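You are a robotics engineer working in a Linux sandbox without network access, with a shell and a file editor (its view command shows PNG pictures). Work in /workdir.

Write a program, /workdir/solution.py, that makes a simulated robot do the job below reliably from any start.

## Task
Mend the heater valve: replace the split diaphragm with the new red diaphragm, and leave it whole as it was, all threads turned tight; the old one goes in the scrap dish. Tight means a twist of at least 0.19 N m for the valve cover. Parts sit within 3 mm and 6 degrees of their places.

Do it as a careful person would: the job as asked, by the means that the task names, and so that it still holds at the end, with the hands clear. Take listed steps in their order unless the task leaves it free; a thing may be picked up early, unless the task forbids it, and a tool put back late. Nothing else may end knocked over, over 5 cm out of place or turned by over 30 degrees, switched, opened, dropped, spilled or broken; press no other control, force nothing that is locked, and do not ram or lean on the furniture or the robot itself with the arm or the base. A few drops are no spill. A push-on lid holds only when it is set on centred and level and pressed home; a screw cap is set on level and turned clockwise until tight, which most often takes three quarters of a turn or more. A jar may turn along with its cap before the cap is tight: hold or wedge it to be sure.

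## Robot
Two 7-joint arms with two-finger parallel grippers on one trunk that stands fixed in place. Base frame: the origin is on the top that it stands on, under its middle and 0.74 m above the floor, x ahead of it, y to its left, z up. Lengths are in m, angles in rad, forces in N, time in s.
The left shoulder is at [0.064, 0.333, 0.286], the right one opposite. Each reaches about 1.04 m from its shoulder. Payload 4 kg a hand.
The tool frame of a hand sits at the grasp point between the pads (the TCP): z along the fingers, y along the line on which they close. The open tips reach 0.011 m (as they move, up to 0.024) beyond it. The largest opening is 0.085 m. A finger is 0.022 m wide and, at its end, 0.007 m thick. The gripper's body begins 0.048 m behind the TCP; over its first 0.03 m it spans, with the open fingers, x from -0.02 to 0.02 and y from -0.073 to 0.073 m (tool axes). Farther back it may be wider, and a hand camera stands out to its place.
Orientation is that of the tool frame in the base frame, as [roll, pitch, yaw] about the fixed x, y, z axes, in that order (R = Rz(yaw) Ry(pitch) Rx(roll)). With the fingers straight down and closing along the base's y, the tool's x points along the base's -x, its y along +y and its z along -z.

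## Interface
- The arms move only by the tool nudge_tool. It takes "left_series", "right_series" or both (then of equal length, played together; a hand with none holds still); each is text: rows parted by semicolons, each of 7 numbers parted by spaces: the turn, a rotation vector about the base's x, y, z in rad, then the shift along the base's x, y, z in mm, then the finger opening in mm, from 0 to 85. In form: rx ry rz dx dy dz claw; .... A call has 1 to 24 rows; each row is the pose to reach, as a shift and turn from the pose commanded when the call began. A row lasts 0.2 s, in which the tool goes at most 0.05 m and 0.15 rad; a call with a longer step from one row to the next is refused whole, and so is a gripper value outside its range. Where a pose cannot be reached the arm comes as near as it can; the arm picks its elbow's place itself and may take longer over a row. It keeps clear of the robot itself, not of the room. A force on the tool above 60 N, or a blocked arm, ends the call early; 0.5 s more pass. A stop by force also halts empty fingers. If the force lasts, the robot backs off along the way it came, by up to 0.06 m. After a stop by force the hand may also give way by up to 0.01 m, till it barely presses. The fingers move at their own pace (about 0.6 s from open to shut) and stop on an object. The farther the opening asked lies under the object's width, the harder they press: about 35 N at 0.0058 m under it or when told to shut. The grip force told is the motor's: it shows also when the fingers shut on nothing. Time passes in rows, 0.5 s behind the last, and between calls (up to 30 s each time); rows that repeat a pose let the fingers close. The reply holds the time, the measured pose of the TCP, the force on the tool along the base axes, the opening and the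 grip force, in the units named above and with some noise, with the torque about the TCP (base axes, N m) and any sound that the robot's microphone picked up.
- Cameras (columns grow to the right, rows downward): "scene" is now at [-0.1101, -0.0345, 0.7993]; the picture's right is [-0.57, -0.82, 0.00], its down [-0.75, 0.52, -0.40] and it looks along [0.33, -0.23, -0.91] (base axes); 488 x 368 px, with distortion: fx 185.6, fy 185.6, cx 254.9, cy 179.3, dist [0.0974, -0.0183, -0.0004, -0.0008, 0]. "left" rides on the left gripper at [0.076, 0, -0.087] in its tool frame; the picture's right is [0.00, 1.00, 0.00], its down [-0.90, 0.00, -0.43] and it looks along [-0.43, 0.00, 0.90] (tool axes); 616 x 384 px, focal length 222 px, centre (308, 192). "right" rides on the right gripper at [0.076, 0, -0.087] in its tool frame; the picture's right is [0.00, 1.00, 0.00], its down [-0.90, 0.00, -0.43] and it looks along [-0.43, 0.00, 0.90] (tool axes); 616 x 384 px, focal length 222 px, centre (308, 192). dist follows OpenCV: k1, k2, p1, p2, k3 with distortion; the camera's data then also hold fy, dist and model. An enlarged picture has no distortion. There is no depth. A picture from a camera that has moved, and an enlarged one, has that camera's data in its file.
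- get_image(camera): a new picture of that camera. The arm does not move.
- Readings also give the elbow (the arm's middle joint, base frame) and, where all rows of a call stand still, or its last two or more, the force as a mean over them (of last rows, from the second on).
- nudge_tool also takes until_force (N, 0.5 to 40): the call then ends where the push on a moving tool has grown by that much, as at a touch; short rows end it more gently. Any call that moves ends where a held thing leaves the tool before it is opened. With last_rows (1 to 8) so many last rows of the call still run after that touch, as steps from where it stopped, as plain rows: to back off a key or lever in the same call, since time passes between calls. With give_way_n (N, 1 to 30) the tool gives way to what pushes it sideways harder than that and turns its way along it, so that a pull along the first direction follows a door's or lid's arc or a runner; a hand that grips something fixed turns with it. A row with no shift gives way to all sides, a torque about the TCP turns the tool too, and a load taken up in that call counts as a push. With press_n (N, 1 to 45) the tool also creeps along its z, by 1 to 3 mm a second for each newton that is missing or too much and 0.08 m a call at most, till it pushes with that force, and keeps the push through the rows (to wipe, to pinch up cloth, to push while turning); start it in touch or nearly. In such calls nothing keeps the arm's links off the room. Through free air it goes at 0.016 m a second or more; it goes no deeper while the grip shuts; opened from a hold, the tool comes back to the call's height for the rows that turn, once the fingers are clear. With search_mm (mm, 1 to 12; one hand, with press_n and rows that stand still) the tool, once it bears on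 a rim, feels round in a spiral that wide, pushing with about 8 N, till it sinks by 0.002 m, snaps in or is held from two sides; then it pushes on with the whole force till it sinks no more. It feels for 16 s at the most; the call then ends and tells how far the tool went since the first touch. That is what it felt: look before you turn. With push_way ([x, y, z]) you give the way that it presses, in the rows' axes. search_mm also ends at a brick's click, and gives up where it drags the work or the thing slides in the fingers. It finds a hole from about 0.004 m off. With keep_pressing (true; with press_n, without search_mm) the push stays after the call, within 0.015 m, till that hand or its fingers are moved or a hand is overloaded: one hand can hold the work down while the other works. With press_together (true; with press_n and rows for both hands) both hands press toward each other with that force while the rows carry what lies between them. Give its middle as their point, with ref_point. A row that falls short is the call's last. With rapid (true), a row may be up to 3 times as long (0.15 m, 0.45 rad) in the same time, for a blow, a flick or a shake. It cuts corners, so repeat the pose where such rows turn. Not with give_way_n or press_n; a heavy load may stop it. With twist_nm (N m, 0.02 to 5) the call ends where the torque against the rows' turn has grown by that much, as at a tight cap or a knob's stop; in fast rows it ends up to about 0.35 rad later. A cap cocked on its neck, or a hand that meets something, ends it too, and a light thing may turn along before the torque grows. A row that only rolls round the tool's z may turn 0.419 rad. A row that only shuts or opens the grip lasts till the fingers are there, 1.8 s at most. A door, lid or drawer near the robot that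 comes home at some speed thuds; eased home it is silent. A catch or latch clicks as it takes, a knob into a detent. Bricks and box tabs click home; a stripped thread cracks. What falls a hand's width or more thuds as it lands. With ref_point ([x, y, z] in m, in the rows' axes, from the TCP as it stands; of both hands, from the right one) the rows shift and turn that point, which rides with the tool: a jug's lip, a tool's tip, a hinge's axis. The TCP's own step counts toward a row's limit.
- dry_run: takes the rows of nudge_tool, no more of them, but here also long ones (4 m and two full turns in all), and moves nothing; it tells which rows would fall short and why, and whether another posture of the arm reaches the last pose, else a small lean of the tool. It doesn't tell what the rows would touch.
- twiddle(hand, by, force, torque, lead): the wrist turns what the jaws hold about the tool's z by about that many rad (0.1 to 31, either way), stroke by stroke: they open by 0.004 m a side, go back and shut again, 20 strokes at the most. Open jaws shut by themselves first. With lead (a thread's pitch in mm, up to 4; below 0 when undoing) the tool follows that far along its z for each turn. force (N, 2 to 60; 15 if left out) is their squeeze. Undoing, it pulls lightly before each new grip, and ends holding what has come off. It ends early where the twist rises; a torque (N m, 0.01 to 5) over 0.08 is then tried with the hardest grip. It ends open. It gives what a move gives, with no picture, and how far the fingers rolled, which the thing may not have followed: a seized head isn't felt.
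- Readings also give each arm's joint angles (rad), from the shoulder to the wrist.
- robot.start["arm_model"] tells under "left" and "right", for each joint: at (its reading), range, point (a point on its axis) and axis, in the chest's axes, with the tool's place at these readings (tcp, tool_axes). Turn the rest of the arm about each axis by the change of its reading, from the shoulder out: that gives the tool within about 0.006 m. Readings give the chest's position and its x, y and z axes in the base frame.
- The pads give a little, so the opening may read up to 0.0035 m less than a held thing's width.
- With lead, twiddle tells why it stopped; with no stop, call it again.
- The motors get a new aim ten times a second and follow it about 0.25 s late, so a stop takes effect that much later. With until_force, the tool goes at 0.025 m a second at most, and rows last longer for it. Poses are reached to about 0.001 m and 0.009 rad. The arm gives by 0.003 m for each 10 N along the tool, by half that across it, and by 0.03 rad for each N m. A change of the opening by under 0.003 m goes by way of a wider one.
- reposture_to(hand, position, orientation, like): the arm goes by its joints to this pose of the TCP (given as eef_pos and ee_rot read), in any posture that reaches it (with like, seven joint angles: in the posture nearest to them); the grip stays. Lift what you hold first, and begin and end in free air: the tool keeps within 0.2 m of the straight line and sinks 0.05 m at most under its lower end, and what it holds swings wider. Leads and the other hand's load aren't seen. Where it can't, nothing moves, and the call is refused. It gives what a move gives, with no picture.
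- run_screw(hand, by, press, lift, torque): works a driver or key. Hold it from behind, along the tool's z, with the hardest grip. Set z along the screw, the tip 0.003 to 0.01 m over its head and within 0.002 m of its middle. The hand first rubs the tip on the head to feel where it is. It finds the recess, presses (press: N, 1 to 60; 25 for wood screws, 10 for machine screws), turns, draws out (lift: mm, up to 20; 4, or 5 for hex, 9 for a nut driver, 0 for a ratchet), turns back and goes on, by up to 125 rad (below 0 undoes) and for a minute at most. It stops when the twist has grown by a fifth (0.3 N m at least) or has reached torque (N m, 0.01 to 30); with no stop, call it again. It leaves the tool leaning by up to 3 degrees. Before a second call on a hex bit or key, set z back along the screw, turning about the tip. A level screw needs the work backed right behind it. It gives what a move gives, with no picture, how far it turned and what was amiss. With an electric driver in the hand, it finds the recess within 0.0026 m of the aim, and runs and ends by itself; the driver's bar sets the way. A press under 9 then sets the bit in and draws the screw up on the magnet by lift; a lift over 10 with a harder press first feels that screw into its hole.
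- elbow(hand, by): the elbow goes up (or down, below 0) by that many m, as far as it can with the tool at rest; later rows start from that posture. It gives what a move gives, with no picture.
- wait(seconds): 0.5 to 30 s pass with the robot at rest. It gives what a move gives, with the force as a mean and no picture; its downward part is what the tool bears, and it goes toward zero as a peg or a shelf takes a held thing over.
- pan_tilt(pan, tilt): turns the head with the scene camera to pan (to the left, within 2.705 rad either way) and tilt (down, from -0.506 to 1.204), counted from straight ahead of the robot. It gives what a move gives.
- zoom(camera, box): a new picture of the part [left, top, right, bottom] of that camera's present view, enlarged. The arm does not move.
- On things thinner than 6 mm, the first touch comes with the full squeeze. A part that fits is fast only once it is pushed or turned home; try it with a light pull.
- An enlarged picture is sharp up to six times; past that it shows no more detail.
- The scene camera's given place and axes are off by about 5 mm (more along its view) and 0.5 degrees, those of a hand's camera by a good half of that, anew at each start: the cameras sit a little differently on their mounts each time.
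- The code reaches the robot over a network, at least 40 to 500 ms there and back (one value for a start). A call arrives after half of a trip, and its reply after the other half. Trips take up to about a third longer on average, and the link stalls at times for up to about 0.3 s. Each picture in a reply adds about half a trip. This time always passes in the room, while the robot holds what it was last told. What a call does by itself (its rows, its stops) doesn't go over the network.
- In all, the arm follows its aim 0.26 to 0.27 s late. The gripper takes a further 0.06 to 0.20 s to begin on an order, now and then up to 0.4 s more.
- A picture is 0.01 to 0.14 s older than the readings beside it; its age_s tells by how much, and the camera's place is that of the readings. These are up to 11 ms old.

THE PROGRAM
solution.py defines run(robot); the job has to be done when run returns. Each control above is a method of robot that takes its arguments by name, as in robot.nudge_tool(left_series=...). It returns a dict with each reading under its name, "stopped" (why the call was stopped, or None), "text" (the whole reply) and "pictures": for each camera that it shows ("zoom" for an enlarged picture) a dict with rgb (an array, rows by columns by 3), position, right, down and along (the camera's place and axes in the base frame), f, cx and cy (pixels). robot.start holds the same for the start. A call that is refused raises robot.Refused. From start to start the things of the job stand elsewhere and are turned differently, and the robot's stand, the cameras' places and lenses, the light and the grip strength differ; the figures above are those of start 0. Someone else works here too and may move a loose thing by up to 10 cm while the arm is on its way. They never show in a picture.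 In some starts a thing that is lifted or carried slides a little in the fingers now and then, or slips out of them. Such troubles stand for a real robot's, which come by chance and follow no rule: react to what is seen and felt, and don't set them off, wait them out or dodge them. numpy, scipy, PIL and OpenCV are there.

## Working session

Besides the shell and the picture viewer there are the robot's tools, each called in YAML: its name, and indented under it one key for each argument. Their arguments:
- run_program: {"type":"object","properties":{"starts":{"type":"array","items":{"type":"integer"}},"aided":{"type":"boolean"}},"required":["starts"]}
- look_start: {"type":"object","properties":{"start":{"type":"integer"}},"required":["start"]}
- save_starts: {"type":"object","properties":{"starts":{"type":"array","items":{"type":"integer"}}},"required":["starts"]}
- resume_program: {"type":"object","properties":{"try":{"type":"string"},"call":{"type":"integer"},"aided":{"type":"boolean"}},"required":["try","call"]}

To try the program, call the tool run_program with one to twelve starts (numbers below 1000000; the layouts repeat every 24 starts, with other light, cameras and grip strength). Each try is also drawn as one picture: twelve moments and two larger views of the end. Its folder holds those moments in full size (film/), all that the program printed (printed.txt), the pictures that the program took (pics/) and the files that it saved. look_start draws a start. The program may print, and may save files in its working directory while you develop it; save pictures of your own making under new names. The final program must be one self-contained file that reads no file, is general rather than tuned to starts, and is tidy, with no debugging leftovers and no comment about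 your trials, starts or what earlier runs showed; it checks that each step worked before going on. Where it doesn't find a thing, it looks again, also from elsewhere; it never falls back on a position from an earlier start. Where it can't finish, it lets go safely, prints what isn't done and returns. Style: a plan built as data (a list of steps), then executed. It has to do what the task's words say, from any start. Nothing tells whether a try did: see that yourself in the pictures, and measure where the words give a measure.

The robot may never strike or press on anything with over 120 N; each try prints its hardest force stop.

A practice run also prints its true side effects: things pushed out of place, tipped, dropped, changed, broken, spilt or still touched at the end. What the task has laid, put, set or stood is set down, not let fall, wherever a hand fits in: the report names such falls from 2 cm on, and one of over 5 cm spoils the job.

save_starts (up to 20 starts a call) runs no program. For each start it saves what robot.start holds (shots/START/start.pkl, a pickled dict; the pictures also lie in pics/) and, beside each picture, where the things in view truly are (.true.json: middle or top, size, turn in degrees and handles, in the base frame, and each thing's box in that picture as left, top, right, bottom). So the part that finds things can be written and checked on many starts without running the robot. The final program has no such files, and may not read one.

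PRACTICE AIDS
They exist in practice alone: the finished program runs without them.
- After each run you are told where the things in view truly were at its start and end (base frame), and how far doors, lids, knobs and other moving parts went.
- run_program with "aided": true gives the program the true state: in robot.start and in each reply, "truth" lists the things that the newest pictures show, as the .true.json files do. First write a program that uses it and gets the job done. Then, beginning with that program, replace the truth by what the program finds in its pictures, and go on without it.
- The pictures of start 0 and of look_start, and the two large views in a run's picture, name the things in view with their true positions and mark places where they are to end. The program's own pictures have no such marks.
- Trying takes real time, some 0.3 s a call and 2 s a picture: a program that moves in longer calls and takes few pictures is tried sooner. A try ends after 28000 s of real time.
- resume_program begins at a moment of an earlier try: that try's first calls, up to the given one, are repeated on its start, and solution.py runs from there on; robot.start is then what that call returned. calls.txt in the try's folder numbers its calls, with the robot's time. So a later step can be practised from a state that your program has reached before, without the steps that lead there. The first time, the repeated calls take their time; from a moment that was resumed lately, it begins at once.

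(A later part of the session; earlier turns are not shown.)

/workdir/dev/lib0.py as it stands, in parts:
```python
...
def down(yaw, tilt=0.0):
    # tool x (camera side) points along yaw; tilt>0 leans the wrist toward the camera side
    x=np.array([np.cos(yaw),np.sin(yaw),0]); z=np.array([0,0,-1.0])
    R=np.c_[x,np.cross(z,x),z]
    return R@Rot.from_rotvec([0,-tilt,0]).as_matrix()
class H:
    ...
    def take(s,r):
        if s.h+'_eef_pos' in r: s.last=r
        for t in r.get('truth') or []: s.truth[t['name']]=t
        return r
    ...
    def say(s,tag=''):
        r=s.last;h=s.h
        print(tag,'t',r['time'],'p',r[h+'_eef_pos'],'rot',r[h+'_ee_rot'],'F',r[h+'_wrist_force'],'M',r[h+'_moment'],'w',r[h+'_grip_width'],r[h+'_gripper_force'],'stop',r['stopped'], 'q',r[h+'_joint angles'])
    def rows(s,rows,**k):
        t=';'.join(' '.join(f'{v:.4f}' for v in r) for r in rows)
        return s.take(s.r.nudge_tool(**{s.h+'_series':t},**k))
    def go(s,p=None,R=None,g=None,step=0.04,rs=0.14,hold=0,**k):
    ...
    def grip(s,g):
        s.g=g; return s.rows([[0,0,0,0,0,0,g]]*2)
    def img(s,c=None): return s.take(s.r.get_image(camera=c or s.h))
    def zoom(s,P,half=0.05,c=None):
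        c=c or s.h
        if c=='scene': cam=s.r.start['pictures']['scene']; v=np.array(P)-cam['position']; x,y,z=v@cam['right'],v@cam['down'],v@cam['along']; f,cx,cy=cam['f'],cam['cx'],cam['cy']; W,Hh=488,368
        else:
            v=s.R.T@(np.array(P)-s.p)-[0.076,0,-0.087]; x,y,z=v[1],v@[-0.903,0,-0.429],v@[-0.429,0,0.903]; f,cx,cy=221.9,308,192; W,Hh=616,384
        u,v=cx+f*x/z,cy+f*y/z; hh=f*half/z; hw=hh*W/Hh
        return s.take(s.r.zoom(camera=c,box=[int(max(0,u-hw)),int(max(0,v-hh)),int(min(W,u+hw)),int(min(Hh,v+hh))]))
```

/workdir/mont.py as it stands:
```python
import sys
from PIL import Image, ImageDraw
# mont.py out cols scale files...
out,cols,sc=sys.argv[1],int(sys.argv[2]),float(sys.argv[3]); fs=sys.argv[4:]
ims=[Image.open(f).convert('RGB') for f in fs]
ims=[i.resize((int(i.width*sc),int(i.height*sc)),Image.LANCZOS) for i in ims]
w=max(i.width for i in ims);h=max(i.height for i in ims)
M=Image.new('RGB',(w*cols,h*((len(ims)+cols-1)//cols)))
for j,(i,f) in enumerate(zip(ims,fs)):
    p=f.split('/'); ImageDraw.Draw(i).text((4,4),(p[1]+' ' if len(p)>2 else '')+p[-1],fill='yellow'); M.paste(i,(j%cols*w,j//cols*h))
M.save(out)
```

```bash
cd /workdir; d=$(ls -d runs/* | tail -1); cat $d/printed.txt;  python3 mont.py pics/a.png 3 1 $(ls $d/pics/*.png | tail -5)
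```

```text
 t 3.1 p [0.3264, 0.2042, 0.2002] rot [-3.14, -0.004, 1.871] F [0.0, -1.0, 0.7] M [0.04, 0.0, -0.02] w 0.0852 0.1 stop None q [0.492, 0.113, 0.058, 2.122, -0.005, 0.909, -2.302]
 t 6.2 p [0.3261, 0.2011, 0.131] rot [3.142, 0.005, 0.673] F [-0.2, 1.3, 0.7] M [0.0, 0.01, -0.01] w 0.0504 0.0 stop None q [0.34, 0.265, -0.122, 2.236, 0.045, 0.646, -1.168]
wait t 7.5 p [0.3262, 0.201, 0.1311] rot [3.142, 0.005, 0.673] F [0.3, -0.4, 0.2] M [-0.02, 0.0, 0.01] w 0.0504 0.1 stop None q [0.34, 0.265, -0.122, 2.236, 0.045, 0.646, -1.168]
wait t 8.9 p [0.3262, 0.201, 0.1311] rot [3.142, 0.005, 0.673] F [-0.5, -0.6, 0.2] M [-0.01, 0.01, 0.03] w 0.0504 0.1 stop None q [0.34, 0.265, -0.122, 2.236, 0.045, 0.646, -1.168]
 t 10.9 p [0.3257, 0.2032, 0.097] rot [3.142, 0.005, 0.673] F [0.1, -0.3, 0.2] M [-0.01, 0.03, 0.0] w 0.0504 0.1 stop None q [0.351, 0.351, -0.105, 2.286, 0.065, 0.51, -1.182]
 t 12.4 p [0.3262, 0.2033, 0.0982] rot [3.138, -0.007, 0.674] F [-0.1, -0.1, 0.2] M [0.01, 0.05, -0.01] w 0.0504 0.2 stop None q [0.367, 0.344, -0.096, 2.292, 0.077, 0.503, -1.199]
grip t 14.2 p [0.3265, 0.203, 0.0999] rot [3.136, -0.009, 0.666] F [0.5, -0.7, 5.5] M [0.01, 0.04, -0.08] w 0.0325 20.8 stop None q [0.367, 0.339, -0.098, 2.29, 0.079, 0.506, -1.194]
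turn0 t 17.6 p [0.3263, 0.2035, 0.1001] rot [3.138, -0.005, 1.063] F [0.2, 1.8, 7.1] M [0.04, 0.07, 0.01] w 0.0306 20.4 stop None q [0.459, 0.335, 0.017, 2.292, -0.002, 0.511, -1.503]
turn1 t 19.5 p [0.3259, 0.2034, 0.1003] rot [3.138, -0.007, 1.443] F [0.2, 1.4, 5.4] M [0.03, 0.03, -0.14] w 0.0306 20.7 stop None q [0.552, 0.335, 0.131, 2.292, -0.073, 0.517, -1.808]
turn2 t 21.4 p [0.3255, 0.2034, 0.1005] rot [3.138, -0.005, 1.839] F [-1.5, 1.0, 9.3] M [0.04, 0.03, -0.08] w 0.0306 19.8 stop None q [0.646, 0.339, 0.248, 2.293, -0.15, 0.525, -2.121]
turn3 t 23.2 p [0.3251, 0.2032, 0.1004] rot [3.138, -0.005, 2.229] F [-0.6, 1.0, 6.6] M [0.04, 0.05, -0.04] w 0.0306 20.2 stop None q [0.737, 0.344, 0.363, 2.297, -0.225, 0.538, -2.428]
{'name': 'valve cover', 'centre': [0.326, 0.202, 0.073], 'size': [0.075, 0.075, 0.054], 'yaw': -142.0, 'tilt': 0, 'foot_top_z': [0.046, 0.1]} {'name': 'heater valve', 'centre': [0.326, 0.202, 0.028], 'size': [0.12, 0.09, 0.056], 'yaw': 151.0, 'tilt': 0, 'foot_top_z': [0.0, 0.056]}
turn4 t 25.6 p [0.3248, 0.2029, 0.1005] rot [3.138, -0.005, 2.618] F [-2.7, -1.9, 9.0] M [0.11, 0.01, -0.06] w 0.0306 19.9 stop None q [0.826, 0.354, 0.478, 2.299, -0.304, 0.552, -2.73]
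turn5 t 27.4 p [0.3247, 0.2026, 0.1006] rot [-3.14, -0.005, 3.007] F [-1.8, -1.9, 9.7] M [0.03, 0.03, -0.04] w 0.0306 19.9 stop None q [0.977, 0.384, 0.686, 2.304, -0.449, 0.586, -2.953]
turn6 t 29.3 p [0.3248, 0.2022, 0.1007] rot [-3.14, -0.007, -2.883] F [-1.8, -1.6, 9.3] M [0.08, 0.03, -0.06] w 0.0306 20.1 stop None q [1.215, 0.487, 1.04, 2.311, -0.689, 0.698, -3.063]
turn7 t 31.1 p [0.325, 0.202, 0.101] rot [-3.138, -0.009, -2.492] F [-1.7, -2.6, 9.8] M [-0.08, 0.06, -0.03] w 0.0306 20.0 stop None q [1.401, 0.801, 1.504, 2.316, -0.983, 1.049, -3.067]
{'name': 'valve cover', 'centre': [0.326, 0.202, 0.073], 'size': [0.075, 0.075, 0.054], 'yaw': -53.0, 'tilt': 0, 'foot_top_z': [0.046, 0.1]} {'name': 'heater valve', 'centre': [0.326, 0.202, 0.028], 'size': [0.12, 0.09, 0.056], 'yaw': 152.0, 'tilt': 0, 'foot_top_z': [0.0, 0.056]}
turn8 t 33.2 p [0.3251, 0.2018, 0.101] rot [-3.138, -0.01, -2.263] F [-4.1, -3.8, 11.6] M [-0.06, 0.08, -0.06] w 0.0306 19.4 stop None q [1.384, 1.162, 1.826, 2.316, -1.105, 1.482, -3.06]
turn9 t 34.4 p [0.3251, 0.2018, 0.101] rot [-3.138, -0.01, -2.263] F [-3.9, -4.2, 11.2] M [-0.1, 0.06, -0.06] w 0.0306 20.8 stop None q [1.384, 1.162, 1.826, 2.316, -1.105, 1.482, -3.06]
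turn10 t 35.5 p [0.3251, 0.2018, 0.101] rot [-3.138, -0.01, -2.263] F [-4.1, -4.1, 11.9] M [-0.03, 0.07, -0.03] w 0.0306 20.0 stop None q [1.384, 1.162, 1.826, 2.316, -1.105, 1.482, -3.06]
turn11 t 36.6 p [0.3251, 0.2018, 0.101] rot [-3.138, -0.011, -2.262] F [-4.1, -3.4, 11.3] M [-0.09, 0.06, 0.0] w 0.0306 20.2 stop None q [1.384, 1.162, 1.826, 2.316, -1.105, 1.482, -3.06]
{'name': 'valve cover', 'centre': [0.326, 0.202, 0.073], 'size': [0.075, 0.075, 0.054], 'yaw': -40.0, 'tilt': 0, 'foot_top_z': [0.046, 0.1]} {'name': 'heater valve', 'centre': [0.326, 0.202, 0.028], 'size': [0.12, 0.09, 0.056], 'yaw': 152.0, 'tilt': 0, 'foot_top_z': [0.0, 0.056]}
```

View /workdir/pics/a.png

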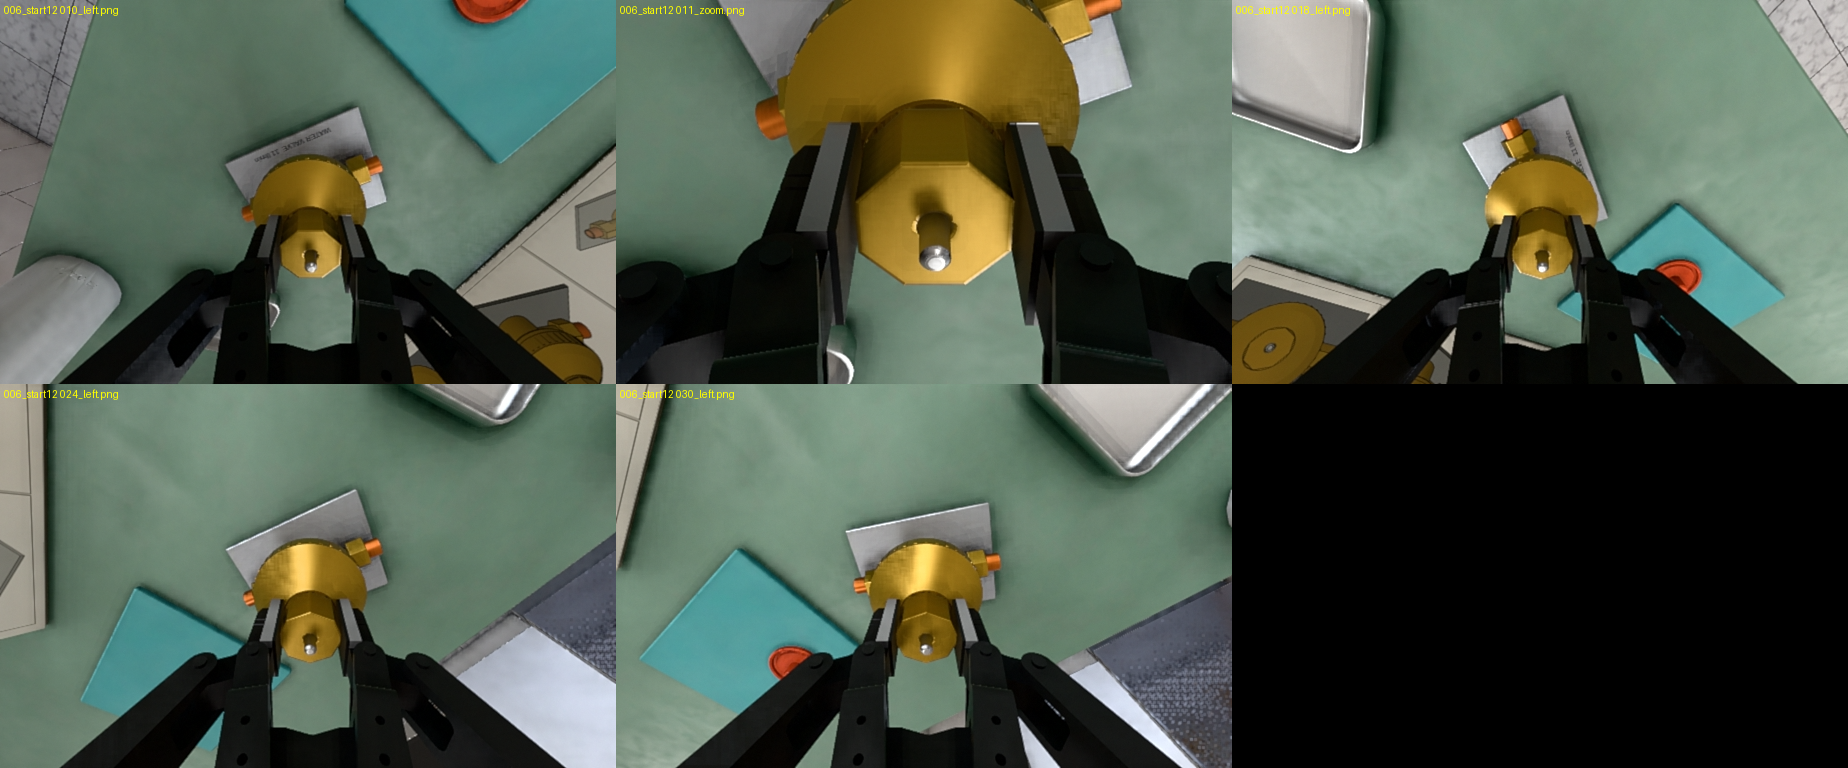

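```bash
cd /workdir; cat > dev/e3.py <<'E'
def run(robot):
    h=H(robot,'left'); V=np.array([0.326,0.203,0])
    y0=np.radians(151+22.5-135+45)
    h.go(V+[0,0,0.2],down(np.pi/2+0.3),hold=2); h.say()
    h.go(V+[0,0,0.13],down(y0),g=50,hold=2); h.say()
    h.go(V+[0,0,0.103],down(y0),g=50,hold=2,step=0.01); h.say()
    h.go(V+[0,0,0.103],down(y0),g=50,hold=2,step=0.01); h.say()
    h.grip(0); h.say('grip')
    h.grip(0); h.say('grip')
    h.zoom(V+[0,0,0.09],0.03)
    for i in range(6):
        r=h.take(robot.twiddle(hand='left',by=-3.14,force=20,lead=-2.5)); h.say('tw'); print([l for l in r['text'].split('\n') if not l.startswith(('left_','right_','chest'))])
        h.zoom(V+[0,0,0.09],0.03); print(h.truth['valve cover'],h.truth['heater valve'])
        if h.last['left_gripper_force']>3: break
E
cat dev/lib0.py dev/e3.py > solution.py
```

```text
(no output)
```

run_program:
  starts: [12]
  aided: true

```text
start 12: the program ran to its end; ended at 184 s after 19 calls; force stops 0; side effects: none; picture: runs/007_start12/film.png
truly, at the start (base frame, m): heater valve middle [0.326, 0.203, 0.028], turned 151.0 degrees; red diaphragm middle [0.509, 0.202, 0.017], turned 7.0 degrees; push pin middle [0.326, 0.203, 0.081], turned 151.0 degrees; valve cover middle [0.326, 0.203, 0.072], turned 151.0 degrees; scrap top [0.13, 0.176, 0.004], turned -164.0 degrees; heater valve leaflet middle [0.357, -0.107, 0.133], turned -169.0 degrees; repair mat middle [0.54, 0.175, 0.004], turned 180.0 degrees; scrap dish middle [0.13, 0.176, 0.01], turned -164.0 degrees
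truly, at the end (base frame, m): heater valve middle [0.324, 0.201, 0.028], turned 169.0 degrees; red diaphragm middle [0.509, 0.202, 0.017], turned 7.0 degrees; push pin middle [0.324, 0.201, 0.081], turned 169.0 degrees; valve cover middle [0.324, 0.201, 0.077], turned 85.0 degrees; scrap top [0.13, 0.176, 0.004], turned -164.0 degrees; scrap dish middle [0.13, 0.176, 0.01], turned -164.0 degrees; repair mat middle [0.54, 0.175, 0.004], turned 180.0 degrees; heater valve leaflet middle [0.357, -0.107, 0.133], turned -169.0 degrees
'strokes: 3']
{'name': 'valve cover', 'centre': [0.326, 0.202, 0.074], 'size': [0.075, 0.075, 0.054], 'yaw': 128.0, 'tilt': 0, 'foot_top_z': [0.047, 0.101]} {'name': 'heater valve', 'centre': [0.326, 0.202, 0.028], 'size': [0.12, 0.09, 0.056], 'yaw': 151.0, 'tilt': 0, 'foot_top_z': [0.0, 0.056]}
tw t 94.1 p [0.3254, 0.2027, 0.1063] rot [3.14, -0.007, 1.44] F [0.3, 0.7, 0.4] M [-0.05, 0.0, 0.01] w 0.0472 0.1 stop None q [0.951, 0.356, 0.632, 2.297, -0.368, 0.583, -1.478]
['time: 94.1', 'fingers rolled: -3.142', 'strokes: 3']
{'name': 'valve cover', 'centre': [0.326, 0.202, 0.075], 'size': [0.075, 0.075, 0.054], 'yaw': -53.0, 'tilt': 0, 'foot_top_z': [0.048, 0.102]} {'name': 'heater valve', 'centre': [0.326, 0.202, 0.028], 'size': [0.12, 0.09, 0.056], 'yaw': 151.0, 'tilt': 0, 'foot_top_z': [0.0, 0.056]}
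tw t 118.9 p [0.3255, 0.2026, 0.107] rot [3.142, -0.009, 1.447] F [0.2, 0.2, 0.0] M [0.0, 0.02, 0.02] w 0.0472 0.0 stop None q [0.963, 0.36, 0.648, 2.292, -0.372, 0.593, -1.482]
['time: 118.9', 'fingers rolled: -3.142', 'strokes: 3']
{'name': 'valve cover', 'centre': [0.326, 0.202, 0.076], 'size': [0.075, 0.075, 0.054], 'yaw': 128.0, 'tilt': 0, 'foot_top_z': [0.049, 0.103]} {'name': 'heater valve', 'centre': [0.326, 0.202, 0.028], 'size': [0.12, 0.09, 0.056], 'yaw': 151.0, 'tilt': 0, 'foot_top_z': [0.0, 0.056]}
tw t 143.8 p [0.3258, 0.2022, 0.1078] rot [-3.137, -0.014, 1.445] F [-0.2, -1.0, 1.0] M [-0.01, -0.01, 0.02] w 0.0472 0.2 stop None q [0.972, 0.361, 0.656, 2.285, -0.367, 0.606, -1.487]
['time: 143.8', 'fingers rolled: -3.142', 'strokes: 3']
{'name': 'valve cover', 'centre': [0.326, 0.202, 0.077], 'size': [0.075, 0.075, 0.054], 'yaw': -52.0, 'tilt': 0, 'foot_top_z': [0.05, 0.104]} {'name': 'heater valve', 'centre': [0.326, 0.202, 0.028], 'size': [0.12, 0.09, 0.056], 'yaw': 151.0, 'tilt': 0, 'foot_top_z': [0.0, 0.056]}
tw t 183.1 p [0.3261, 0.2029, 0.1082] rot [-3.131, -0.003, 0.871] F [-0.4, -0.2, -0.5] M [0.02, -0.02, 0.01] w 0.0469 0.0 stop it turns too hard, or the strokes slip, at about 0.48 N m q [0.915, 0.349, 0.586, 2.285, -0.332, 0.595, -0.948]
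['time: 183.1', 'fingers rolled: -2.199', 'strokes: 5', 'stopped: it turns too hard, or the strokes slip, at about 0.48 N m']
{'name': 'valve cover', 'centre': [0.324, 0.201, 0.077], 'size': [0.075, 0.075, 0.054], 'yaw': 85.0, 'tilt': 0, 'foot_top_z': [0.05, 0.104]} {'name': 'heater valve', 'centre': [0.324, 0.201, 0.028], 'size': [0.12, 0.09, 0.056], 'yaw': 169.0, 'tilt': 0, 'foot_top_z': [0.0, 0.056]}
```

```bash
cd /workdir; d=$(ls -d runs/* | tail -1); cat $d/printed.txt; cat $d/calls.txt; python3 mont.py pics/a.png 3 1 $(ls $d/pics/*zoom.png | tail -6)
```

```text
 t 3.1 p [0.3267, 0.2041, 0.2003] rot [-3.138, 0.0, 1.873] F [0.0, -1.0, 0.7] M [0.04, 0.0, -0.02] w 0.0852 0.1 stop None q [0.489, 0.113, 0.059, 2.122, -0.01, 0.908, -2.295]
 t 5.0 p [0.3233, 0.2021, 0.1301] rot [-3.14, 0.003, 1.455] F [-0.2, 1.3, 0.7] M [0.0, 0.01, -0.01] w 0.0504 0.0 stop None q [0.44, 0.257, -0.003, 2.251, -0.003, 0.635, -1.895]
 t 6.9 p [0.3294, 0.2024, 0.1029] rot [3.138, -0.005, 1.455] F [-0.4, 0.1, 0.3] M [0.0, 0.02, -0.01] w 0.0504 0.1 stop None q [0.449, 0.333, 0.005, 2.276, 0.007, 0.531, -1.902]
 t 8.3 p [0.3255, 0.203, 0.103] rot [3.14, 0.0, 1.461] F [0.0, 0.0, 0.6] M [-0.01, 0.02, 0.0] w 0.0504 0.0 stop None q [0.445, 0.328, 0.003, 2.286, -0.002, 0.525, -1.901]
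grip t 10.0 p [0.3258, 0.203, 0.103] rot [3.138, 0.0, 1.461] F [0.9, -0.2, -0.1] M [-0.01, -0.04, 0.0] w 0.0328 20.7 stop None q [0.445, 0.328, 0.003, 2.288, 0.0, 0.524, -1.902]
grip t 11.2 p [0.3258, 0.203, 0.103] rot [3.138, 0.0, 1.461] F [2.7, -0.3, -1.4] M [0.02, -0.06, 0.01] w 0.0328 20.4 stop None q [0.445, 0.328, 0.003, 2.288, 0.0, 0.524, -1.902]
tw t 44.2 p [0.3254, 0.202, 0.1042] rot [3.138, -0.001, 1.45] F [0.4, -0.6, 0.2] M [-0.03, -0.01, 0.04] w 0.0504 0.0 stop None q [0.944, 0.36, 0.628, 2.302, -0.387, 0.574, -1.468]
['time: 44.2', 'fingers rolled: -3.142', 'strokes: 4']
{'name': 'valve cover', 'centre': [0.326, 0.202, 0.073], 'size': [0.075, 0.075, 0.054], 'yaw': -52.0, 'tilt': 0, 'foot_top_z': [0.046, 0.1]} {'name': 'heater valve', 'centre': [0.326, 0.202, 0.028], 'size': [0.12, 0.09, 0.056], 'yaw': 151.0, 'tilt': 0, 'foot_top_z': [0.0, 0.056]}
tw t 69.1 p [0.3255, 0.2028, 0.1053] rot [3.138, -0.001, 1.443] F [-0.7, 0.4, -1.2] M [-0.03, 0.01, 0.01] w 0.0472 0.0 stop None q [0.939, 0.356, 0.625, 2.3, -0.379, 0.578, -1.468]
['time: 69.1', 'fingers rolled: -3.142', 'strokes: 3']
{'name': 'valve cover', 'centre': [0.326, 0.202, 0.074], 'size': [0.075, 0.075, 0.054], 'yaw': 128.0, 'tilt': 0, 'foot_top_z': [0.047, 0.101]} {'name': 'heater valve', 'centre': [0.326, 0.202, 0.028], 'size': [0.12, 0.09, 0.056], 'yaw': 151.0, 'tilt': 0, 'foot_top_z': [0.0, 0.056]}
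tw t 94.1 p [0.3254, 0.2027, 0.1063] rot [3.14, -0.007, 1.44] F [0.3, 0.7, 0.4] M [-0.05, 0.0, 0.01] w 0.0472 0.1 stop None q [0.951, 0.356, 0.632, 2.297, -0.368, 0.583, -1.478]
['time: 94.1', 'fingers rolled: -3.142', 'strokes: 3']
{'name': 'valve cover', 'centre': [0.326, 0.202, 0.075], 'size': [0.075, 0.075, 0.054], 'yaw': -53.0, 'tilt': 0, 'foot_top_z': [0.048, 0.102]} {'name': 'heater valve', 'centre': [0.326, 0.202, 0.028], 'size': [0.12, 0.09, 0.056], 'yaw': 151.0, 'tilt': 0, 'foot_top_z': [0.0, 0.056]}
tw t 118.9 p [0.3255, 0.2026, 0.107] rot [3.142, -0.009, 1.447] F [0.2, 0.2, 0.0] M [0.0, 0.02, 0.02] w 0.0472 0.0 stop None q [0.963, 0.36, 0.648, 2.292, -0.372, 0.593, -1.482]
['time: 118.9', 'fingers rolled: -3.142', 'strokes: 3']
{'name': 'valve cover', 'centre': [0.326, 0.202, 0.076], 'size': [0.075, 0.075, 0.054], 'yaw': 128.0, 'tilt': 0, 'foot_top_z': [0.049, 0.103]} {'name': 'heater valve', 'centre': [0.326, 0.202, 0.028], 'size': [0.12, 0.09, 0.056], 'yaw': 151.0, 'tilt': 0, 'foot_top_z': [0.0, 0.056]}
tw t 143.8 p [0.3258, 0.2022, 0.1078] rot [-3.137, -0.014, 1.445] F [-0.2, -1.0, 1.0] M [-0.01, -0.01, 0.02] w 0.0472 0.2 stop None q [0.972, 0.361, 0.656, 2.285, -0.367, 0.606, -1.487]
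['time: 143.8', 'fingers rolled: -3.142', 'strokes: 3']
{'name': 'valve cover', 'centre': [0.326, 0.202, 0.077], 'size': [0.075, 0.075, 0.054], 'yaw': -52.0, 'tilt': 0, 'foot_top_z': [0.05, 0.104]} {'name': 'heater valve', 'centre': [0.326, 0.202, 0.028], 'size': [0.12, 0.09, 0.056], 'yaw': 151.0, 'tilt': 0, 'foot_top_z': [0.0, 0.056]}
tw t 183.1 p [0.3261, 0.2029, 0.1082] rot [-3.131, -0.003, 0.871] F [-0.4, -0.2, -0.5] M [0.02, -0.02, 0.01] w 0.0469 0.0 stop it turns too hard, or the strokes slip, at about 0.48 N m q [0.915, 0.349, 0.586, 2.285, -0.332, 0.595, -0.948]
['time: 183.1', 'fingers rolled: -2.199', 'strokes: 5', 'stopped: it turns too hard, or the strokes slip, at about 0.48 N m']
{'name': 'valve cover', 'centre': [0.324, 0.201, 0.077], 'size': [0.075, 0.075, 0.054], 'yaw': 85.0, 'tilt': 0, 'foot_top_z': [0.05, 0.104]} {'name': 'heater valve', 'centre': [0.324, 0.201, 0.028], 'size': [0.12, 0.09, 0.056], 'yaw': 169.0, 'tilt': 0, 'foot_top_z': [0.0, 0.056]}
1 3.1 s nudge_tool
2 5.0 s nudge_tool
3 6.9 s nudge_tool
4 8.3 s nudge_tool
5 10.0 s nudge_tool
6 11.2 s nudge_tool
7 11.5 s zoom
8 44.2 s twiddle
9 44.5 s zoom
10 69.1 s twiddle
11 69.6 s zoom
12 94.1 s twiddle
13 94.4 s zoom
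14 118.9 s twiddle
15 119.2 s zoom
16 143.8 s twiddle
17 144.1 s zoom
18 183.1 s twiddle
19 183.4 s zoom
```

View /workdir/pics/a.png

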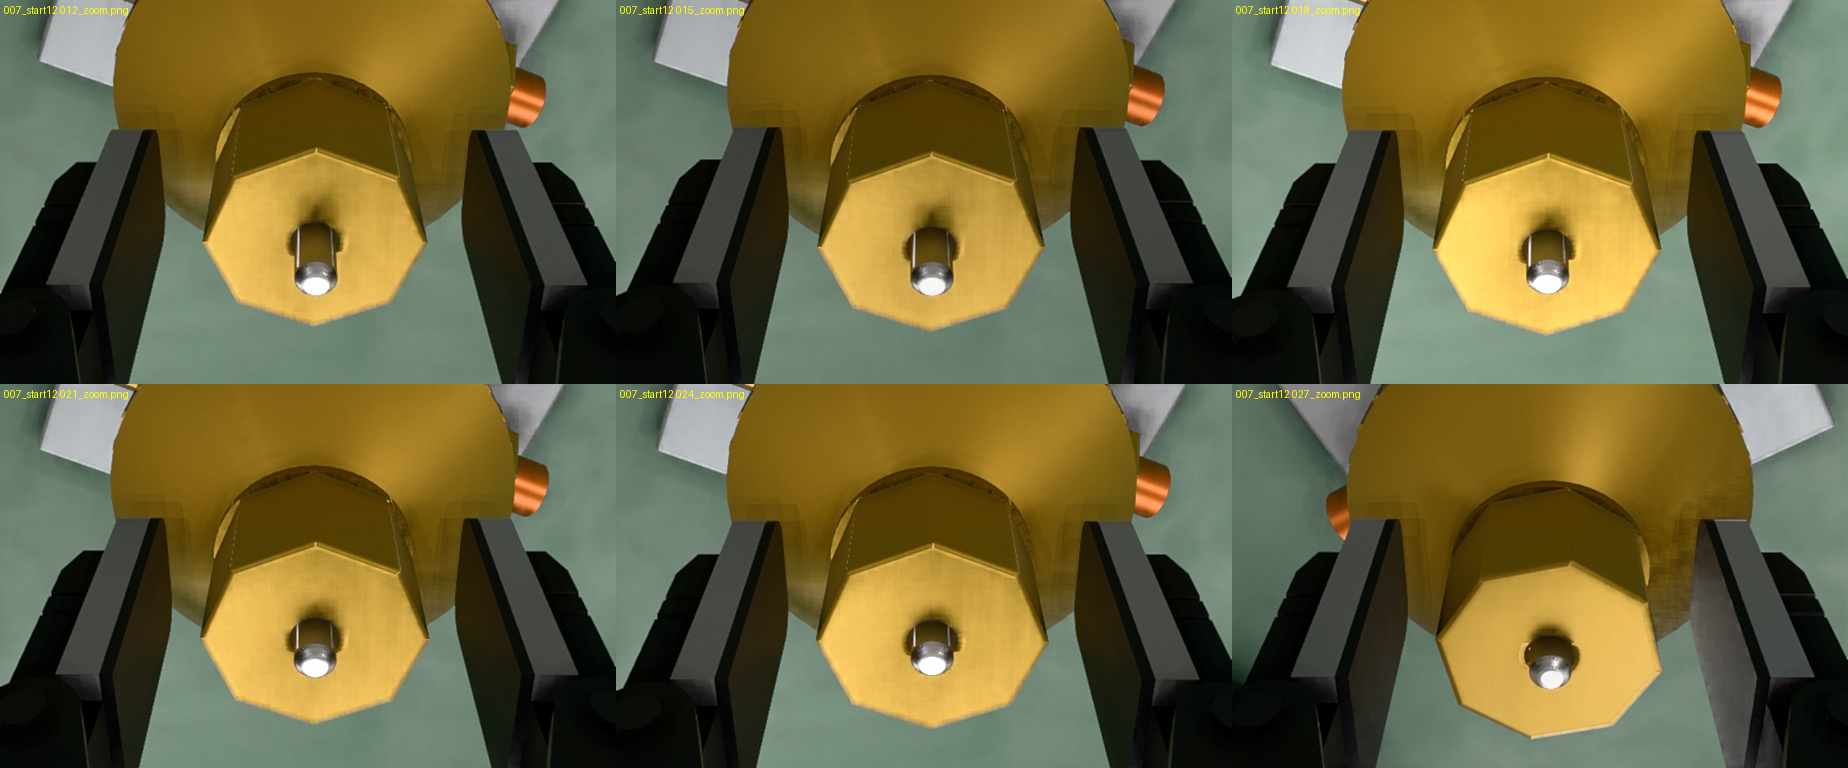

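```bash
cd /workdir; cat > dev/e4.py <<'E'
def run(robot):
    h=H(robot,'left'); V=np.array([0.326,0.2025,0])
    h.take(robot.wait(seconds=0.5)); h.g=47
    y0=np.radians(-52+135)
    for i in range(2): h.go(V+[0,0,0.107],down(y0),hold=2); h.say()
    h.grip(0); h.say('grip')
    for i in range(10):
        h.rows([[0,0,0,0,0,k,0] for k in (1,2,2,2)]); h.say(f' pull{i}')
        if h.last['left_wrist_force'][2]>-2:
            h.rows([[0,0,0,0,0,k,0] for k in (1,2,3,3,3)]); h.say(f' pull more{i}')
            h.img(); print(h.truth['valve cover'],h.truth['heater valve'])
            if h.last['left_wrist_force'][2]>-2 : break
            h.rows([[0,0,0,0,0,-k,0] for k in (1,2,3,3,3)]);
        h.rows([[0,0,0,0,0,-k,0] for k in (1,2,2,2)]); h.say(f' back{i}')
        h.rows([[0,0,0.1*k,0,0,0.032*k,0] for k in (1,2,3,3,3)]); h.say(f'turn{i}')
        h.img(); print(h.truth['valve cover'],h.truth['heater valve'])
E
cat dev/lib0.py dev/e4.py > solution.py
```

```text
(no output)
```

resume_program:
  try: "007_start12"
  call: 16
  aided: true

```text
start 12: the program ran to its end; ended at 151 s after 19 calls; force stops 0; side effects: va cover is still touched; picture: runs/008_start12/film.png
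truly, at the start (base frame, m): heater valve middle [0.326, 0.203, 0.028], turned 151.0 degrees; red diaphragm middle [0.509, 0.202, 0.017], turned 7.0 degrees; push pin middle [0.326, 0.203, 0.081], turned 151.0 degrees; valve cover middle [0.326, 0.203, 0.072], turned 151.0 degrees; scrap top [0.13, 0.176, 0.004], turned -164.0 degrees; heater valve leaflet middle [0.357, -0.107, 0.133], turned -169.0 degrees; repair mat middle [0.54, 0.175, 0.004], turned 180.0 degrees; scrap dish middle [0.13, 0.176, 0.01], turned -164.0 degrees
truly, at the end (base frame, m): heater valve middle [0.326, 0.203, 0.028], turned 152.0 degrees; red diaphragm middle [0.509, 0.202, 0.017], turned 7.0 degrees; push pin middle [0.326, 0.203, 0.081], turned 152.0 degrees; valve cover middle [0.326, 0.203, 0.082], turned -15.0 degrees; scrap top [0.13, 0.176, 0.004], turned -164.0 degrees; scrap dish middle [0.13, 0.176, 0.01], turned -164.0 degrees; repair mat middle [0.54, 0.175, 0.004], turned 180.0 degrees; heater valve leaflet middle [0.357, -0.107, 0.133], turned -169.0 degrees
104]} {'name': 'heater valve', 'centre': [0.325, 0.203, 0.028], 'size': [0.12, 0.09, 0.056], 'yaw': 152.0, 'tilt': 0, 'foot_top_z': [0.0, 0.056]}
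 pull1 t 136.7 p [0.3256, 0.2021, 0.1074] rot [-3.14, -0.004, 1.743] F [-3.2, -0.3, -3.1] M [0.04, -0.01, -0.02] w 0.0321 20.3 stop None q [1.07, 0.387, 0.799, 2.295, -0.476, 0.627, -1.655]
 back1 t 138.4 p [0.3256, 0.202, 0.1074] rot [3.142, -0.005, 1.743] F [-2.5, 1.6, -1.0] M [0.01, -0.03, -0.03] w 0.0321 21.0 stop None q [1.072, 0.387, 0.801, 2.295, -0.475, 0.627, -1.658]
turn1 t 140.3 p [0.3257, 0.202, 0.1075] rot [-3.14, -0.007, 2.049] F [-3.3, 1.2, 0.1] M [0.05, -0.02, -0.01] w 0.0321 20.2 stop None q [1.129, 0.412, 0.887, 2.295, -0.531, 0.653, -1.897]
{'name': 'valve cover', 'centre': [0.326, 0.203, 0.077], 'size': [0.075, 0.075, 0.054], 'yaw': -32.0, 'tilt': 0, 'foot_top_z': [0.05, 0.104]} {'name': 'heater valve', 'centre': [0.326, 0.203, 0.028], 'size': [0.12, 0.09, 0.056], 'yaw': 152.0, 'tilt': 0, 'foot_top_z': [0.0, 0.056]}
 pull2 t 142.4 p [0.3258, 0.2022, 0.1076] rot [-3.14, -0.005, 2.047] F [-1.0, -2.5, -5.7] M [-0.02, 0.03, 0.01] w 0.0321 20.6 stop None q [1.126, 0.41, 0.885, 2.295, -0.531, 0.653, -1.894]
 back2 t 144.2 p [0.3257, 0.2021, 0.1075] rot [3.141, -0.003, 2.046] F [-3.1, -2.5, -1.0] M [0.03, -0.02, -0.01] w 0.0321 21.1 stop None q [1.127, 0.41, 0.885, 2.297, -0.531, 0.649, -1.894]
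turn2 t 146.0 p [0.3262, 0.2021, 0.1075] rot [3.142, -0.002, 2.346] F [0.0, 0.0, 0.1] M [-0.01, 0.0, 0.03] w 0.0321 21.1 stop None q [1.182, 0.436, 0.969, 2.299, -0.59, 0.675, -2.124]
{'name': 'valve cover', 'centre': [0.326, 0.203, 0.077], 'size': [0.075, 0.075, 0.054], 'yaw': -15.0, 'tilt': 0, 'foot_top_z': [0.05, 0.104]} {'name': 'heater valve', 'centre': [0.326, 0.203, 0.028], 'size': [0.12, 0.09, 0.056], 'yaw': 152.0, 'tilt': 0, 'foot_top_z': [0.0, 0.056]}
 pull3 t 148.2 p [0.3257, 0.2017, 0.1095] rot [3.14, -0.003, 2.346] F [0.5, 0.1, -1.9] M [0.06, -0.05, 0.01] w 0.0321 20.8 stop None q [1.192, 0.433, 0.977, 2.295, -0.579, 0.681, -2.135]
 pull more3 t 150.0 p [0.3261, 0.2026, 0.1125] rot [3.142, -0.002, 2.346] F [-0.1, 0.0, -1.6] M [0.0, 0.01, 0.03] w 0.0321 21.0 stop None q [1.197, 0.424, 0.986, 2.293, -0.567, 0.689, -2.142]
{'name': 'valve cover', 'centre': [0.326, 0.203, 0.082], 'size': [0.075, 0.075, 0.054], 'yaw': -15.0, 'tilt': 0, 'foot_top_z': [0.055, 0.11]} {'name': 'heater valve', 'centre': [0.326, 0.203, 0.028], 'size': [0.12, 0.09, 0.056], 'yaw': 152.0, 'tilt': 0, 'foot_top_z': [0.0, 0.056]}
```

```bash
cd /workdir; d=$(ls -d runs/* | tail -1); cat $d/printed.txt | sed 's/ q \[.*//; s/.size.: \[[^]]*\], //g'; tail -3 $d/calls.txt
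```

```text
 t 126.2 p [0.3259, 0.2025, 0.1064] rot [-3.14, 0.005, 1.452] F [0.1, -0.1, 0.1] M [0.05, -0.02, -0.02] w 0.0473 0.1 stop None
 t 127.7 p [0.3257, 0.2023, 0.1074] rot [-3.142, -0.004, 1.452] F [-0.2, 0.2, 0.8] M [-0.03, 0.0, -0.03] w 0.0473 0.0 stop None
grip t 129.4 p [0.3253, 0.2022, 0.1073] rot [-3.142, -0.002, 1.445] F [-1.8, 0.5, 1.2] M [0.01, 0.14, -0.03] w 0.0321 20.7 stop None
 pull0 t 131.0 p [0.3253, 0.2022, 0.1073] rot [-3.142, -0.002, 1.445] F [-2.9, 1.6, -5.8] M [-0.01, 0.17, -0.02] w 0.0321 21.3 stop None
 back0 t 132.7 p [0.3253, 0.2022, 0.1073] rot [-3.142, 0.0, 1.443] F [-4.0, 0.1, -0.2] M [0.01, 0.15, -0.02] w 0.0321 20.5 stop None
turn0 t 134.6 p [0.3255, 0.2021, 0.1074] rot [3.141, -0.003, 1.742] F [-4.2, 0.3, -1.0] M [0.02, -0.02, -0.02] w 0.0321 20.3 stop None
{'name': 'valve cover', 'centre': [0.326, 0.203, 0.077], 'yaw': -49.0, 'tilt': 0, 'foot_top_z': [0.05, 0.104]} {'name': 'heater valve', 'centre': [0.325, 0.203, 0.028], 'yaw': 152.0, 'tilt': 0, 'foot_top_z': [0.0, 0.056]}
 pull1 t 136.7 p [0.3256, 0.2021, 0.1074] rot [-3.14, -0.004, 1.743] F [-3.2, -0.3, -3.1] M [0.04, -0.01, -0.02] w 0.0321 20.3 stop None
 back1 t 138.4 p [0.3256, 0.202, 0.1074] rot [3.142, -0.005, 1.743] F [-2.5, 1.6, -1.0] M [0.01, -0.03, -0.03] w 0.0321 21.0 stop None
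turn1 t 140.3 p [0.3257, 0.202, 0.1075] rot [-3.14, -0.007, 2.049] F [-3.3, 1.2, 0.1] M [0.05, -0.02, -0.01] w 0.0321 20.2 stop None
{'name': 'valve cover', 'centre': [0.326, 0.203, 0.077], 'yaw': -32.0, 'tilt': 0, 'foot_top_z': [0.05, 0.104]} {'name': 'heater valve', 'centre': [0.326, 0.203, 0.028], 'yaw': 152.0, 'tilt': 0, 'foot_top_z': [0.0, 0.056]}
 pull2 t 142.4 p [0.3258, 0.2022, 0.1076] rot [-3.14, -0.005, 2.047] F [-1.0, -2.5, -5.7] M [-0.02, 0.03, 0.01] w 0.0321 20.6 stop None
 back2 t 144.2 p [0.3257, 0.2021, 0.1075] rot [3.141, -0.003, 2.046] F [-3.1, -2.5, -1.0] M [0.03, -0.02, -0.01] w 0.0321 21.1 stop None
turn2 t 146.0 p [0.3262, 0.2021, 0.1075] rot [3.142, -0.002, 2.346] F [0.0, 0.0, 0.1] M [-0.01, 0.0, 0.03] w 0.0321 21.1 stop None
{'name': 'valve cover', 'centre': [0.326, 0.203, 0.077], 'yaw': -15.0, 'tilt': 0, 'foot_top_z': [0.05, 0.104]} {'name': 'heater valve', 'centre': [0.326, 0.203, 0.028], 'yaw': 152.0, 'tilt': 0, 'foot_top_z': [0.0, 0.056]}
 pull3 t 148.2 p [0.3257, 0.2017, 0.1095] rot [3.14, -0.003, 2.346] F [0.5, 0.1, -1.9] M [0.06, -0.05, 0.01] w 0.0321 20.8 stop None
 pull more3 t 150.0 p [0.3261, 0.2026, 0.1125] rot [3.142, -0.002, 2.346] F [-0.1, 0.0, -1.6] M [0.0, 0.01, 0.03] w 0.0321 21.0 stop None
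{'name': 'valve cover', 'centre': [0.326, 0.203, 0.082], 'yaw': -15.0, 'tilt': 0, 'foot_top_z': [0.055, 0.11]} {'name': 'heater valve', 'centre': [0.326, 0.203, 0.028], 'yaw': 152.0, 'tilt': 0, 'foot_top_z': [0.0, 0.056]}
33 148.2 s nudge_tool
34 150.0 s nudge_tool
35 150.3 s get_image
```

```bash
cd /workdir; cat > dev/e5.py <<'E'
def run(robot):
    h=H(robot,'left'); V=np.array([0.326,0.2025,0]); h.g=0
    h.take(robot.wait(seconds=0.5)); h.say()
    h.go(h.p+[0,0,0.03],step=0.005,hold=2); h.say()
    h.go(h.p+[0,0,0.045],step=0.01,hold=2); h.say()
    h.img(); h.zoom(h.p-[0,0,0.02],0.05)
    h.go([0.43,0.30,0.18],down(np.pi/2+0.3),hold=2); h.say()
    h.img()
    h.go([0.43,0.30,0.07],hold=2); h.say()
    h.go([0.43,0.30,0.05],step=0.002,until_force=3); h.say()
    h.grip(50); h.say()
    h.go([0.43,0.30,0.16],hold=2); h.img()
    h.go(V+[0,0,0.14],down(np.pi/2+0.3),g=85,hold=2); h.say()
    h.img(); h.zoom(V+[0,0,0.07],0.045)
    h.go(V+[0.0,0.12,0.14],down(np.pi/2,0.8)); h.say()
    h.go(V+[0.0,0.12,0.06],down(np.pi/2,0.8),hold=2); h.say()
    h.zoom(V+[0,0,0.08],0.04)
    h.go(V+[0.0,0.12,0.14],down(np.pi/2,0.8)); h.say()
    h.go(V+[0,0,0.14],down(np.pi/2+0.3),hold=2); h.say()
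    print(h.truth)
E
cat dev/lib0.py dev/e5.py > solution.py
```

```text
(no output)
```

resume_program:
  try: "008_start12"
  call: 35
  aided: true

```text
start 12: the program ran to its end; ended at 180 s after 20 calls; force stops 0; side effects: none; picture: runs/009_start12/film.png
truly, at the start (base frame, m): heater valve middle [0.326, 0.203, 0.028], turned 151.0 degrees; red diaphragm middle [0.509, 0.202, 0.017], turned 7.0 degrees; push pin middle [0.326, 0.203, 0.081], turned 151.0 degrees; valve cover middle [0.326, 0.203, 0.072], turned 151.0 degrees; scrap top [0.13, 0.176, 0.004], turned -164.0 degrees; heater valve leaflet middle [0.357, -0.107, 0.133], turned -169.0 degrees; repair mat middle [0.54, 0.175, 0.004], turned 180.0 degrees; scrap dish middle [0.13, 0.176, 0.01], turned -164.0 degrees
truly, at the end (base frame, m): heater valve middle [0.325, 0.203, 0.028], turned 152.0 degrees; red diaphragm middle [0.509, 0.202, 0.017], turned 7.0 degrees; push pin middle [0.326, 0.203, 0.081], turned 152.0 degrees; valve cover middle [0.43, 0.3, 0.031], turned -41.0 degrees; split diaphragm middle [0.325, 0.203, 0.059], turned 152.0 degrees; scrap top [0.13, 0.176, 0.004], turned -164.0 degrees; scrap dish middle [0.13, 0.176, 0.01], turned -164.0 degrees; heater valve leaflet middle [0.357, -0.107, 0.133], turned -169.0 degrees; repair mat middle [0.54, 0.175, 0.004], turned 180.0 degrees
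e tool got q [0.429, 0.569, 0.487, 2.101, -0.483, 0.581, -1.464]
 t 164.8 p [0.4304, 0.2993, 0.0641] rot [-3.14, 0.002, 1.869] F [0.9, 0.3, 1.0] M [-0.01, -0.01, -0.01] w 0.0498 0.1 stop None q [0.431, 0.572, 0.487, 2.098, -0.483, 0.583, -1.466]
 t 169.2 p [0.3261, 0.2018, 0.1408] rot [3.141, 0.0, 1.871] F [-0.7, -0.2, 0.1] M [0.0, 0.0, 0.01] w 0.0851 0.0 stop None q [0.942, 0.255, 0.602, 2.244, -0.225, 0.698, -2.053]
 t 173.0 p [0.3262, 0.322, 0.1389] rot [3.131, 0.799, 1.565] F [1.0, 0.4, -1.4] M [-0.03, 0.0, 0.0] w 0.0851 0.0 stop None q [-0.531, 0.55, 0.206, 2.206, -0.747, 1.15, -0.248]
 t 174.6 p [0.326, 0.3224, 0.0612] rot [-3.133, 0.801, 1.578] F [-1.0, 1.0, -0.1] M [-0.01, 0.02, 0.04] w 0.0851 0.1 stop None q [-0.56, 0.775, 0.162, 2.217, -0.859, 0.988, -0.068]
 t 176.4 p [0.3252, 0.3226, 0.1369] rot [-3.134, 0.796, 1.578] F [0.0, -0.5, 0.5] M [0.0, 0.02, 0.0] w 0.0851 0.1 stop None q [-0.524, 0.555, 0.209, 2.204, -0.744, 1.148, -0.257]
 t 179.6 p [0.325, 0.2019, 0.1409] rot [3.141, 0.005, 1.862] F [0.2, 0.0, 0.6] M [0.04, 0.05, 0.0] w 0.0851 0.1 stop None q [0.944, 0.251, 0.604, 2.25, -0.229, 0.695, -2.04]
{'heater valve': {'name': 'heater valve', 'centre': [0.325, 0.203, 0.028], 'size': [0.12, 0.09, 0.056], 'yaw': 152.0, 'tilt': 0, 'foot_top_z': [0.0, 0.056]}, 'red diaphragm': {'name': 'red diaphragm', 'centre': [0.509, 0.202, 0.017], 'size': [0.057, 0.057, 0.018], 'yaw': 7.0, 'tilt': 0, 'foot_top_z': [0.008, 0.026]}, 'push pin': {'name': 'push pin', 'centre': [0.326, 0.203, 0.081], 'size': [0.036, 0.036, 0.056], 'yaw': 152.0, 'tilt': 0, 'foot_top_z': [0.053, 0.109]}, 'valve cover': {'name': 'valve cover', 'centre': [0.43, 0.3, 0.031], 'size': [0.075, 0.075, 0.054], 'yaw': -41.0, 'tilt': 6, 'foot_top_z': [-0.001, 0.063]}, 'scrap': {'name': 'scrap', 'top': [0.13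, 0.176, 0.004], 'size': [0.104, 0.104], 'yaw': -164.0}, 'scrap dish': {'name': 'scrap dish', 'centre': [0.13, 0.176, 0.01], 'size': [0.11, 0.11, 0.02], 'yaw': -164.0, 'tilt': 0, 'foot_top_z': [0.0, 0.02]}, 'repair mat': {'name': 'repair mat', 'centre': [0.54, 0.175, 0.004], 'size': [0.2, 0.18, 0.008], 'yaw': 180.0, 'tilt': 0, 'foot_top_z': [0.0, 0.008]}, 'heater valve leaflet': {'name': 'heater valve leaflet', 'centre': [0.357, -0.107, 0.133], 'size': [0.42, 0.193, 0.265], 'yaw': -169.0, 'tilt': 0, 'foot_top_z': [0.0, 0.265]}, 'split diaphragm': {'name': 'split diaphragm', 'centre': [0.325, 0.203, 0.059], 'size': [0.057, 0.057, 0.018], 'yaw': 152.0, 'tilt': 0, 'foot_top_z': [0.05, 0.068]}}
```

```bash
cd /workdir; d=$(ls -d runs/* | tail -1); cat $d/printed.txt | sed 's/ q \[.*//'; tail -3 $d/calls.txt;  python3 mont.py pics/a.png 3 1 $(ls $d/pics/*.png | tail -7 | grep -v '^$' | sed 3d)
```

```text
 t 151.1 p [0.3262, 0.2026, 0.1127] rot [3.14, -0.007, 2.349] F [-0.8, -0.5, -1.6] M [0.04, 0.03, -0.01] w 0.0324 21.1 stop None
 t 153.6 p [0.3258, 0.2022, 0.1431] rot [3.14, -0.007, 2.349] F [0.3, 0.2, -2.1] M [0.01, -0.01, 0.01] w 0.0324 21.5 stop None
 t 155.9 p [0.3269, 0.2026, 0.1873] rot [3.14, -0.007, 2.349] F [-0.5, -0.6, -1.7] M [-0.01, 0.01, 0.03] w 0.0324 21.0 stop None
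 t 159.1 p [0.4291, 0.3001, 0.1819] rot [-3.14, 0.002, 1.869] F [0.5, 0.5, -1.9] M [-0.04, -0.01, -0.01] w 0.0324 20.8 stop None
 t 161.5 p [0.43, 0.2997, 0.0692] rot [-3.14, 0.002, 1.869] F [-0.1, -0.6, -2.6] M [-0.03, 0.03, -0.01] w 0.0324 20.9 stop None
 t 163.2 p [0.4293, 0.2999, 0.0642] rot [-3.14, 0.002, 1.869] F [0.2, -0.7, -1.1] M [0.0, -0.03, -0.01] w 0.0324 21.4 stop stopped in row 5 (left hand): the force on the tool changed by as much as was asked; the commanded pose now lies on the row's line, as far along as the tool got
 t 164.8 p [0.4304, 0.2993, 0.0641] rot [-3.14, 0.002, 1.869] F [0.9, 0.3, 1.0] M [-0.01, -0.01, -0.01] w 0.0498 0.1 stop None
 t 169.2 p [0.3261, 0.2018, 0.1408] rot [3.141, 0.0, 1.871] F [-0.7, -0.2, 0.1] M [0.0, 0.0, 0.01] w 0.0851 0.0 stop None
 t 173.0 p [0.3262, 0.322, 0.1389] rot [3.131, 0.799, 1.565] F [1.0, 0.4, -1.4] M [-0.03, 0.0, 0.0] w 0.0851 0.0 stop None
 t 174.6 p [0.326, 0.3224, 0.0612] rot [-3.133, 0.801, 1.578] F [-1.0, 1.0, -0.1] M [-0.01, 0.02, 0.04] w 0.0851 0.1 stop None
 t 176.4 p [0.3252, 0.3226, 0.1369] rot [-3.134, 0.796, 1.578] F [0.0, -0.5, 0.5] M [0.0, 0.02, 0.0] w 0.0851 0.1 stop None
 t 179.6 p [0.325, 0.2019, 0.1409] rot [3.141, 0.005, 1.862] F [0.2, 0.0, 0.6] M [0.04, 0.05, 0.0] w 0.0851 0.1 stop None
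{'heater valve': {'name': 'heater valve', 'centre': [0.325, 0.203, 0.028], 'size': [0.12, 0.09, 0.056], 'yaw': 152.0, 'tilt': 0, 'foot_top_z': [0.0, 0.056]}, 'red diaphragm': {'name': 'red diaphragm', 'centre': [0.509, 0.202, 0.017], 'size': [0.057, 0.057, 0.018], 'yaw': 7.0, 'tilt': 0, 'foot_top_z': [0.008, 0.026]}, 'push pin': {'name': 'push pin', 'centre': [0.326, 0.203, 0.081], 'size': [0.036, 0.036, 0.056], 'yaw': 152.0, 'tilt': 0, 'foot_top_z': [0.053, 0.109]}, 'valve cover': {'name': 'valve cover', 'centre': [0.43, 0.3, 0.031], 'size': [0.075, 0.075, 0.054], 'yaw': -41.0, 'tilt': 6, 'foot_top_z': [-0.001, 0.063]}, 'scrap': {'name': 'scrap', 'top': [0.13, 0.176, 0.004], 'size': [0.104, 0.104], 'yaw': -164.0}, 'scrap dish': {'name': 'scrap dish', 'centre': [0.13, 0.176, 0.01], 'size': [0.11, 0.11, 0.02], 'yaw': -164.0, 'tilt': 0, 'foot_top_z': [0.0, 0.02]}, 'repair mat': {'name': 'repair mat', 'centre': [0.54, 0.175, 0.004], 'size': [0.2, 0.18, 0.008], 'yaw': 180.0, 'tilt': 0, 'foot_top_z': [0.0, 0.008]}, 'heater valve leaflet': {'name': 'heater valve leaflet', 'centre': [0.357, -0.107, 0.133], 'size': [0.42, 0.193, 0.265], 'yaw': -169.0, 'tilt': 0, 'foot_top_z': [0.0, 0.265]}, 'split diaphragm': {'name': 'split diaphragm', 'centre': [0.325, 0.203, 0.059], 'size': [0.057, 0.057, 0.018], 'yaw': 152.0, 'tilt': 0, 'foot_top_z': [0.05, 0.068]}}
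53 174.9 s zoom
54 176.4 s nudge_tool
55 179.6 s nudge_tool
```

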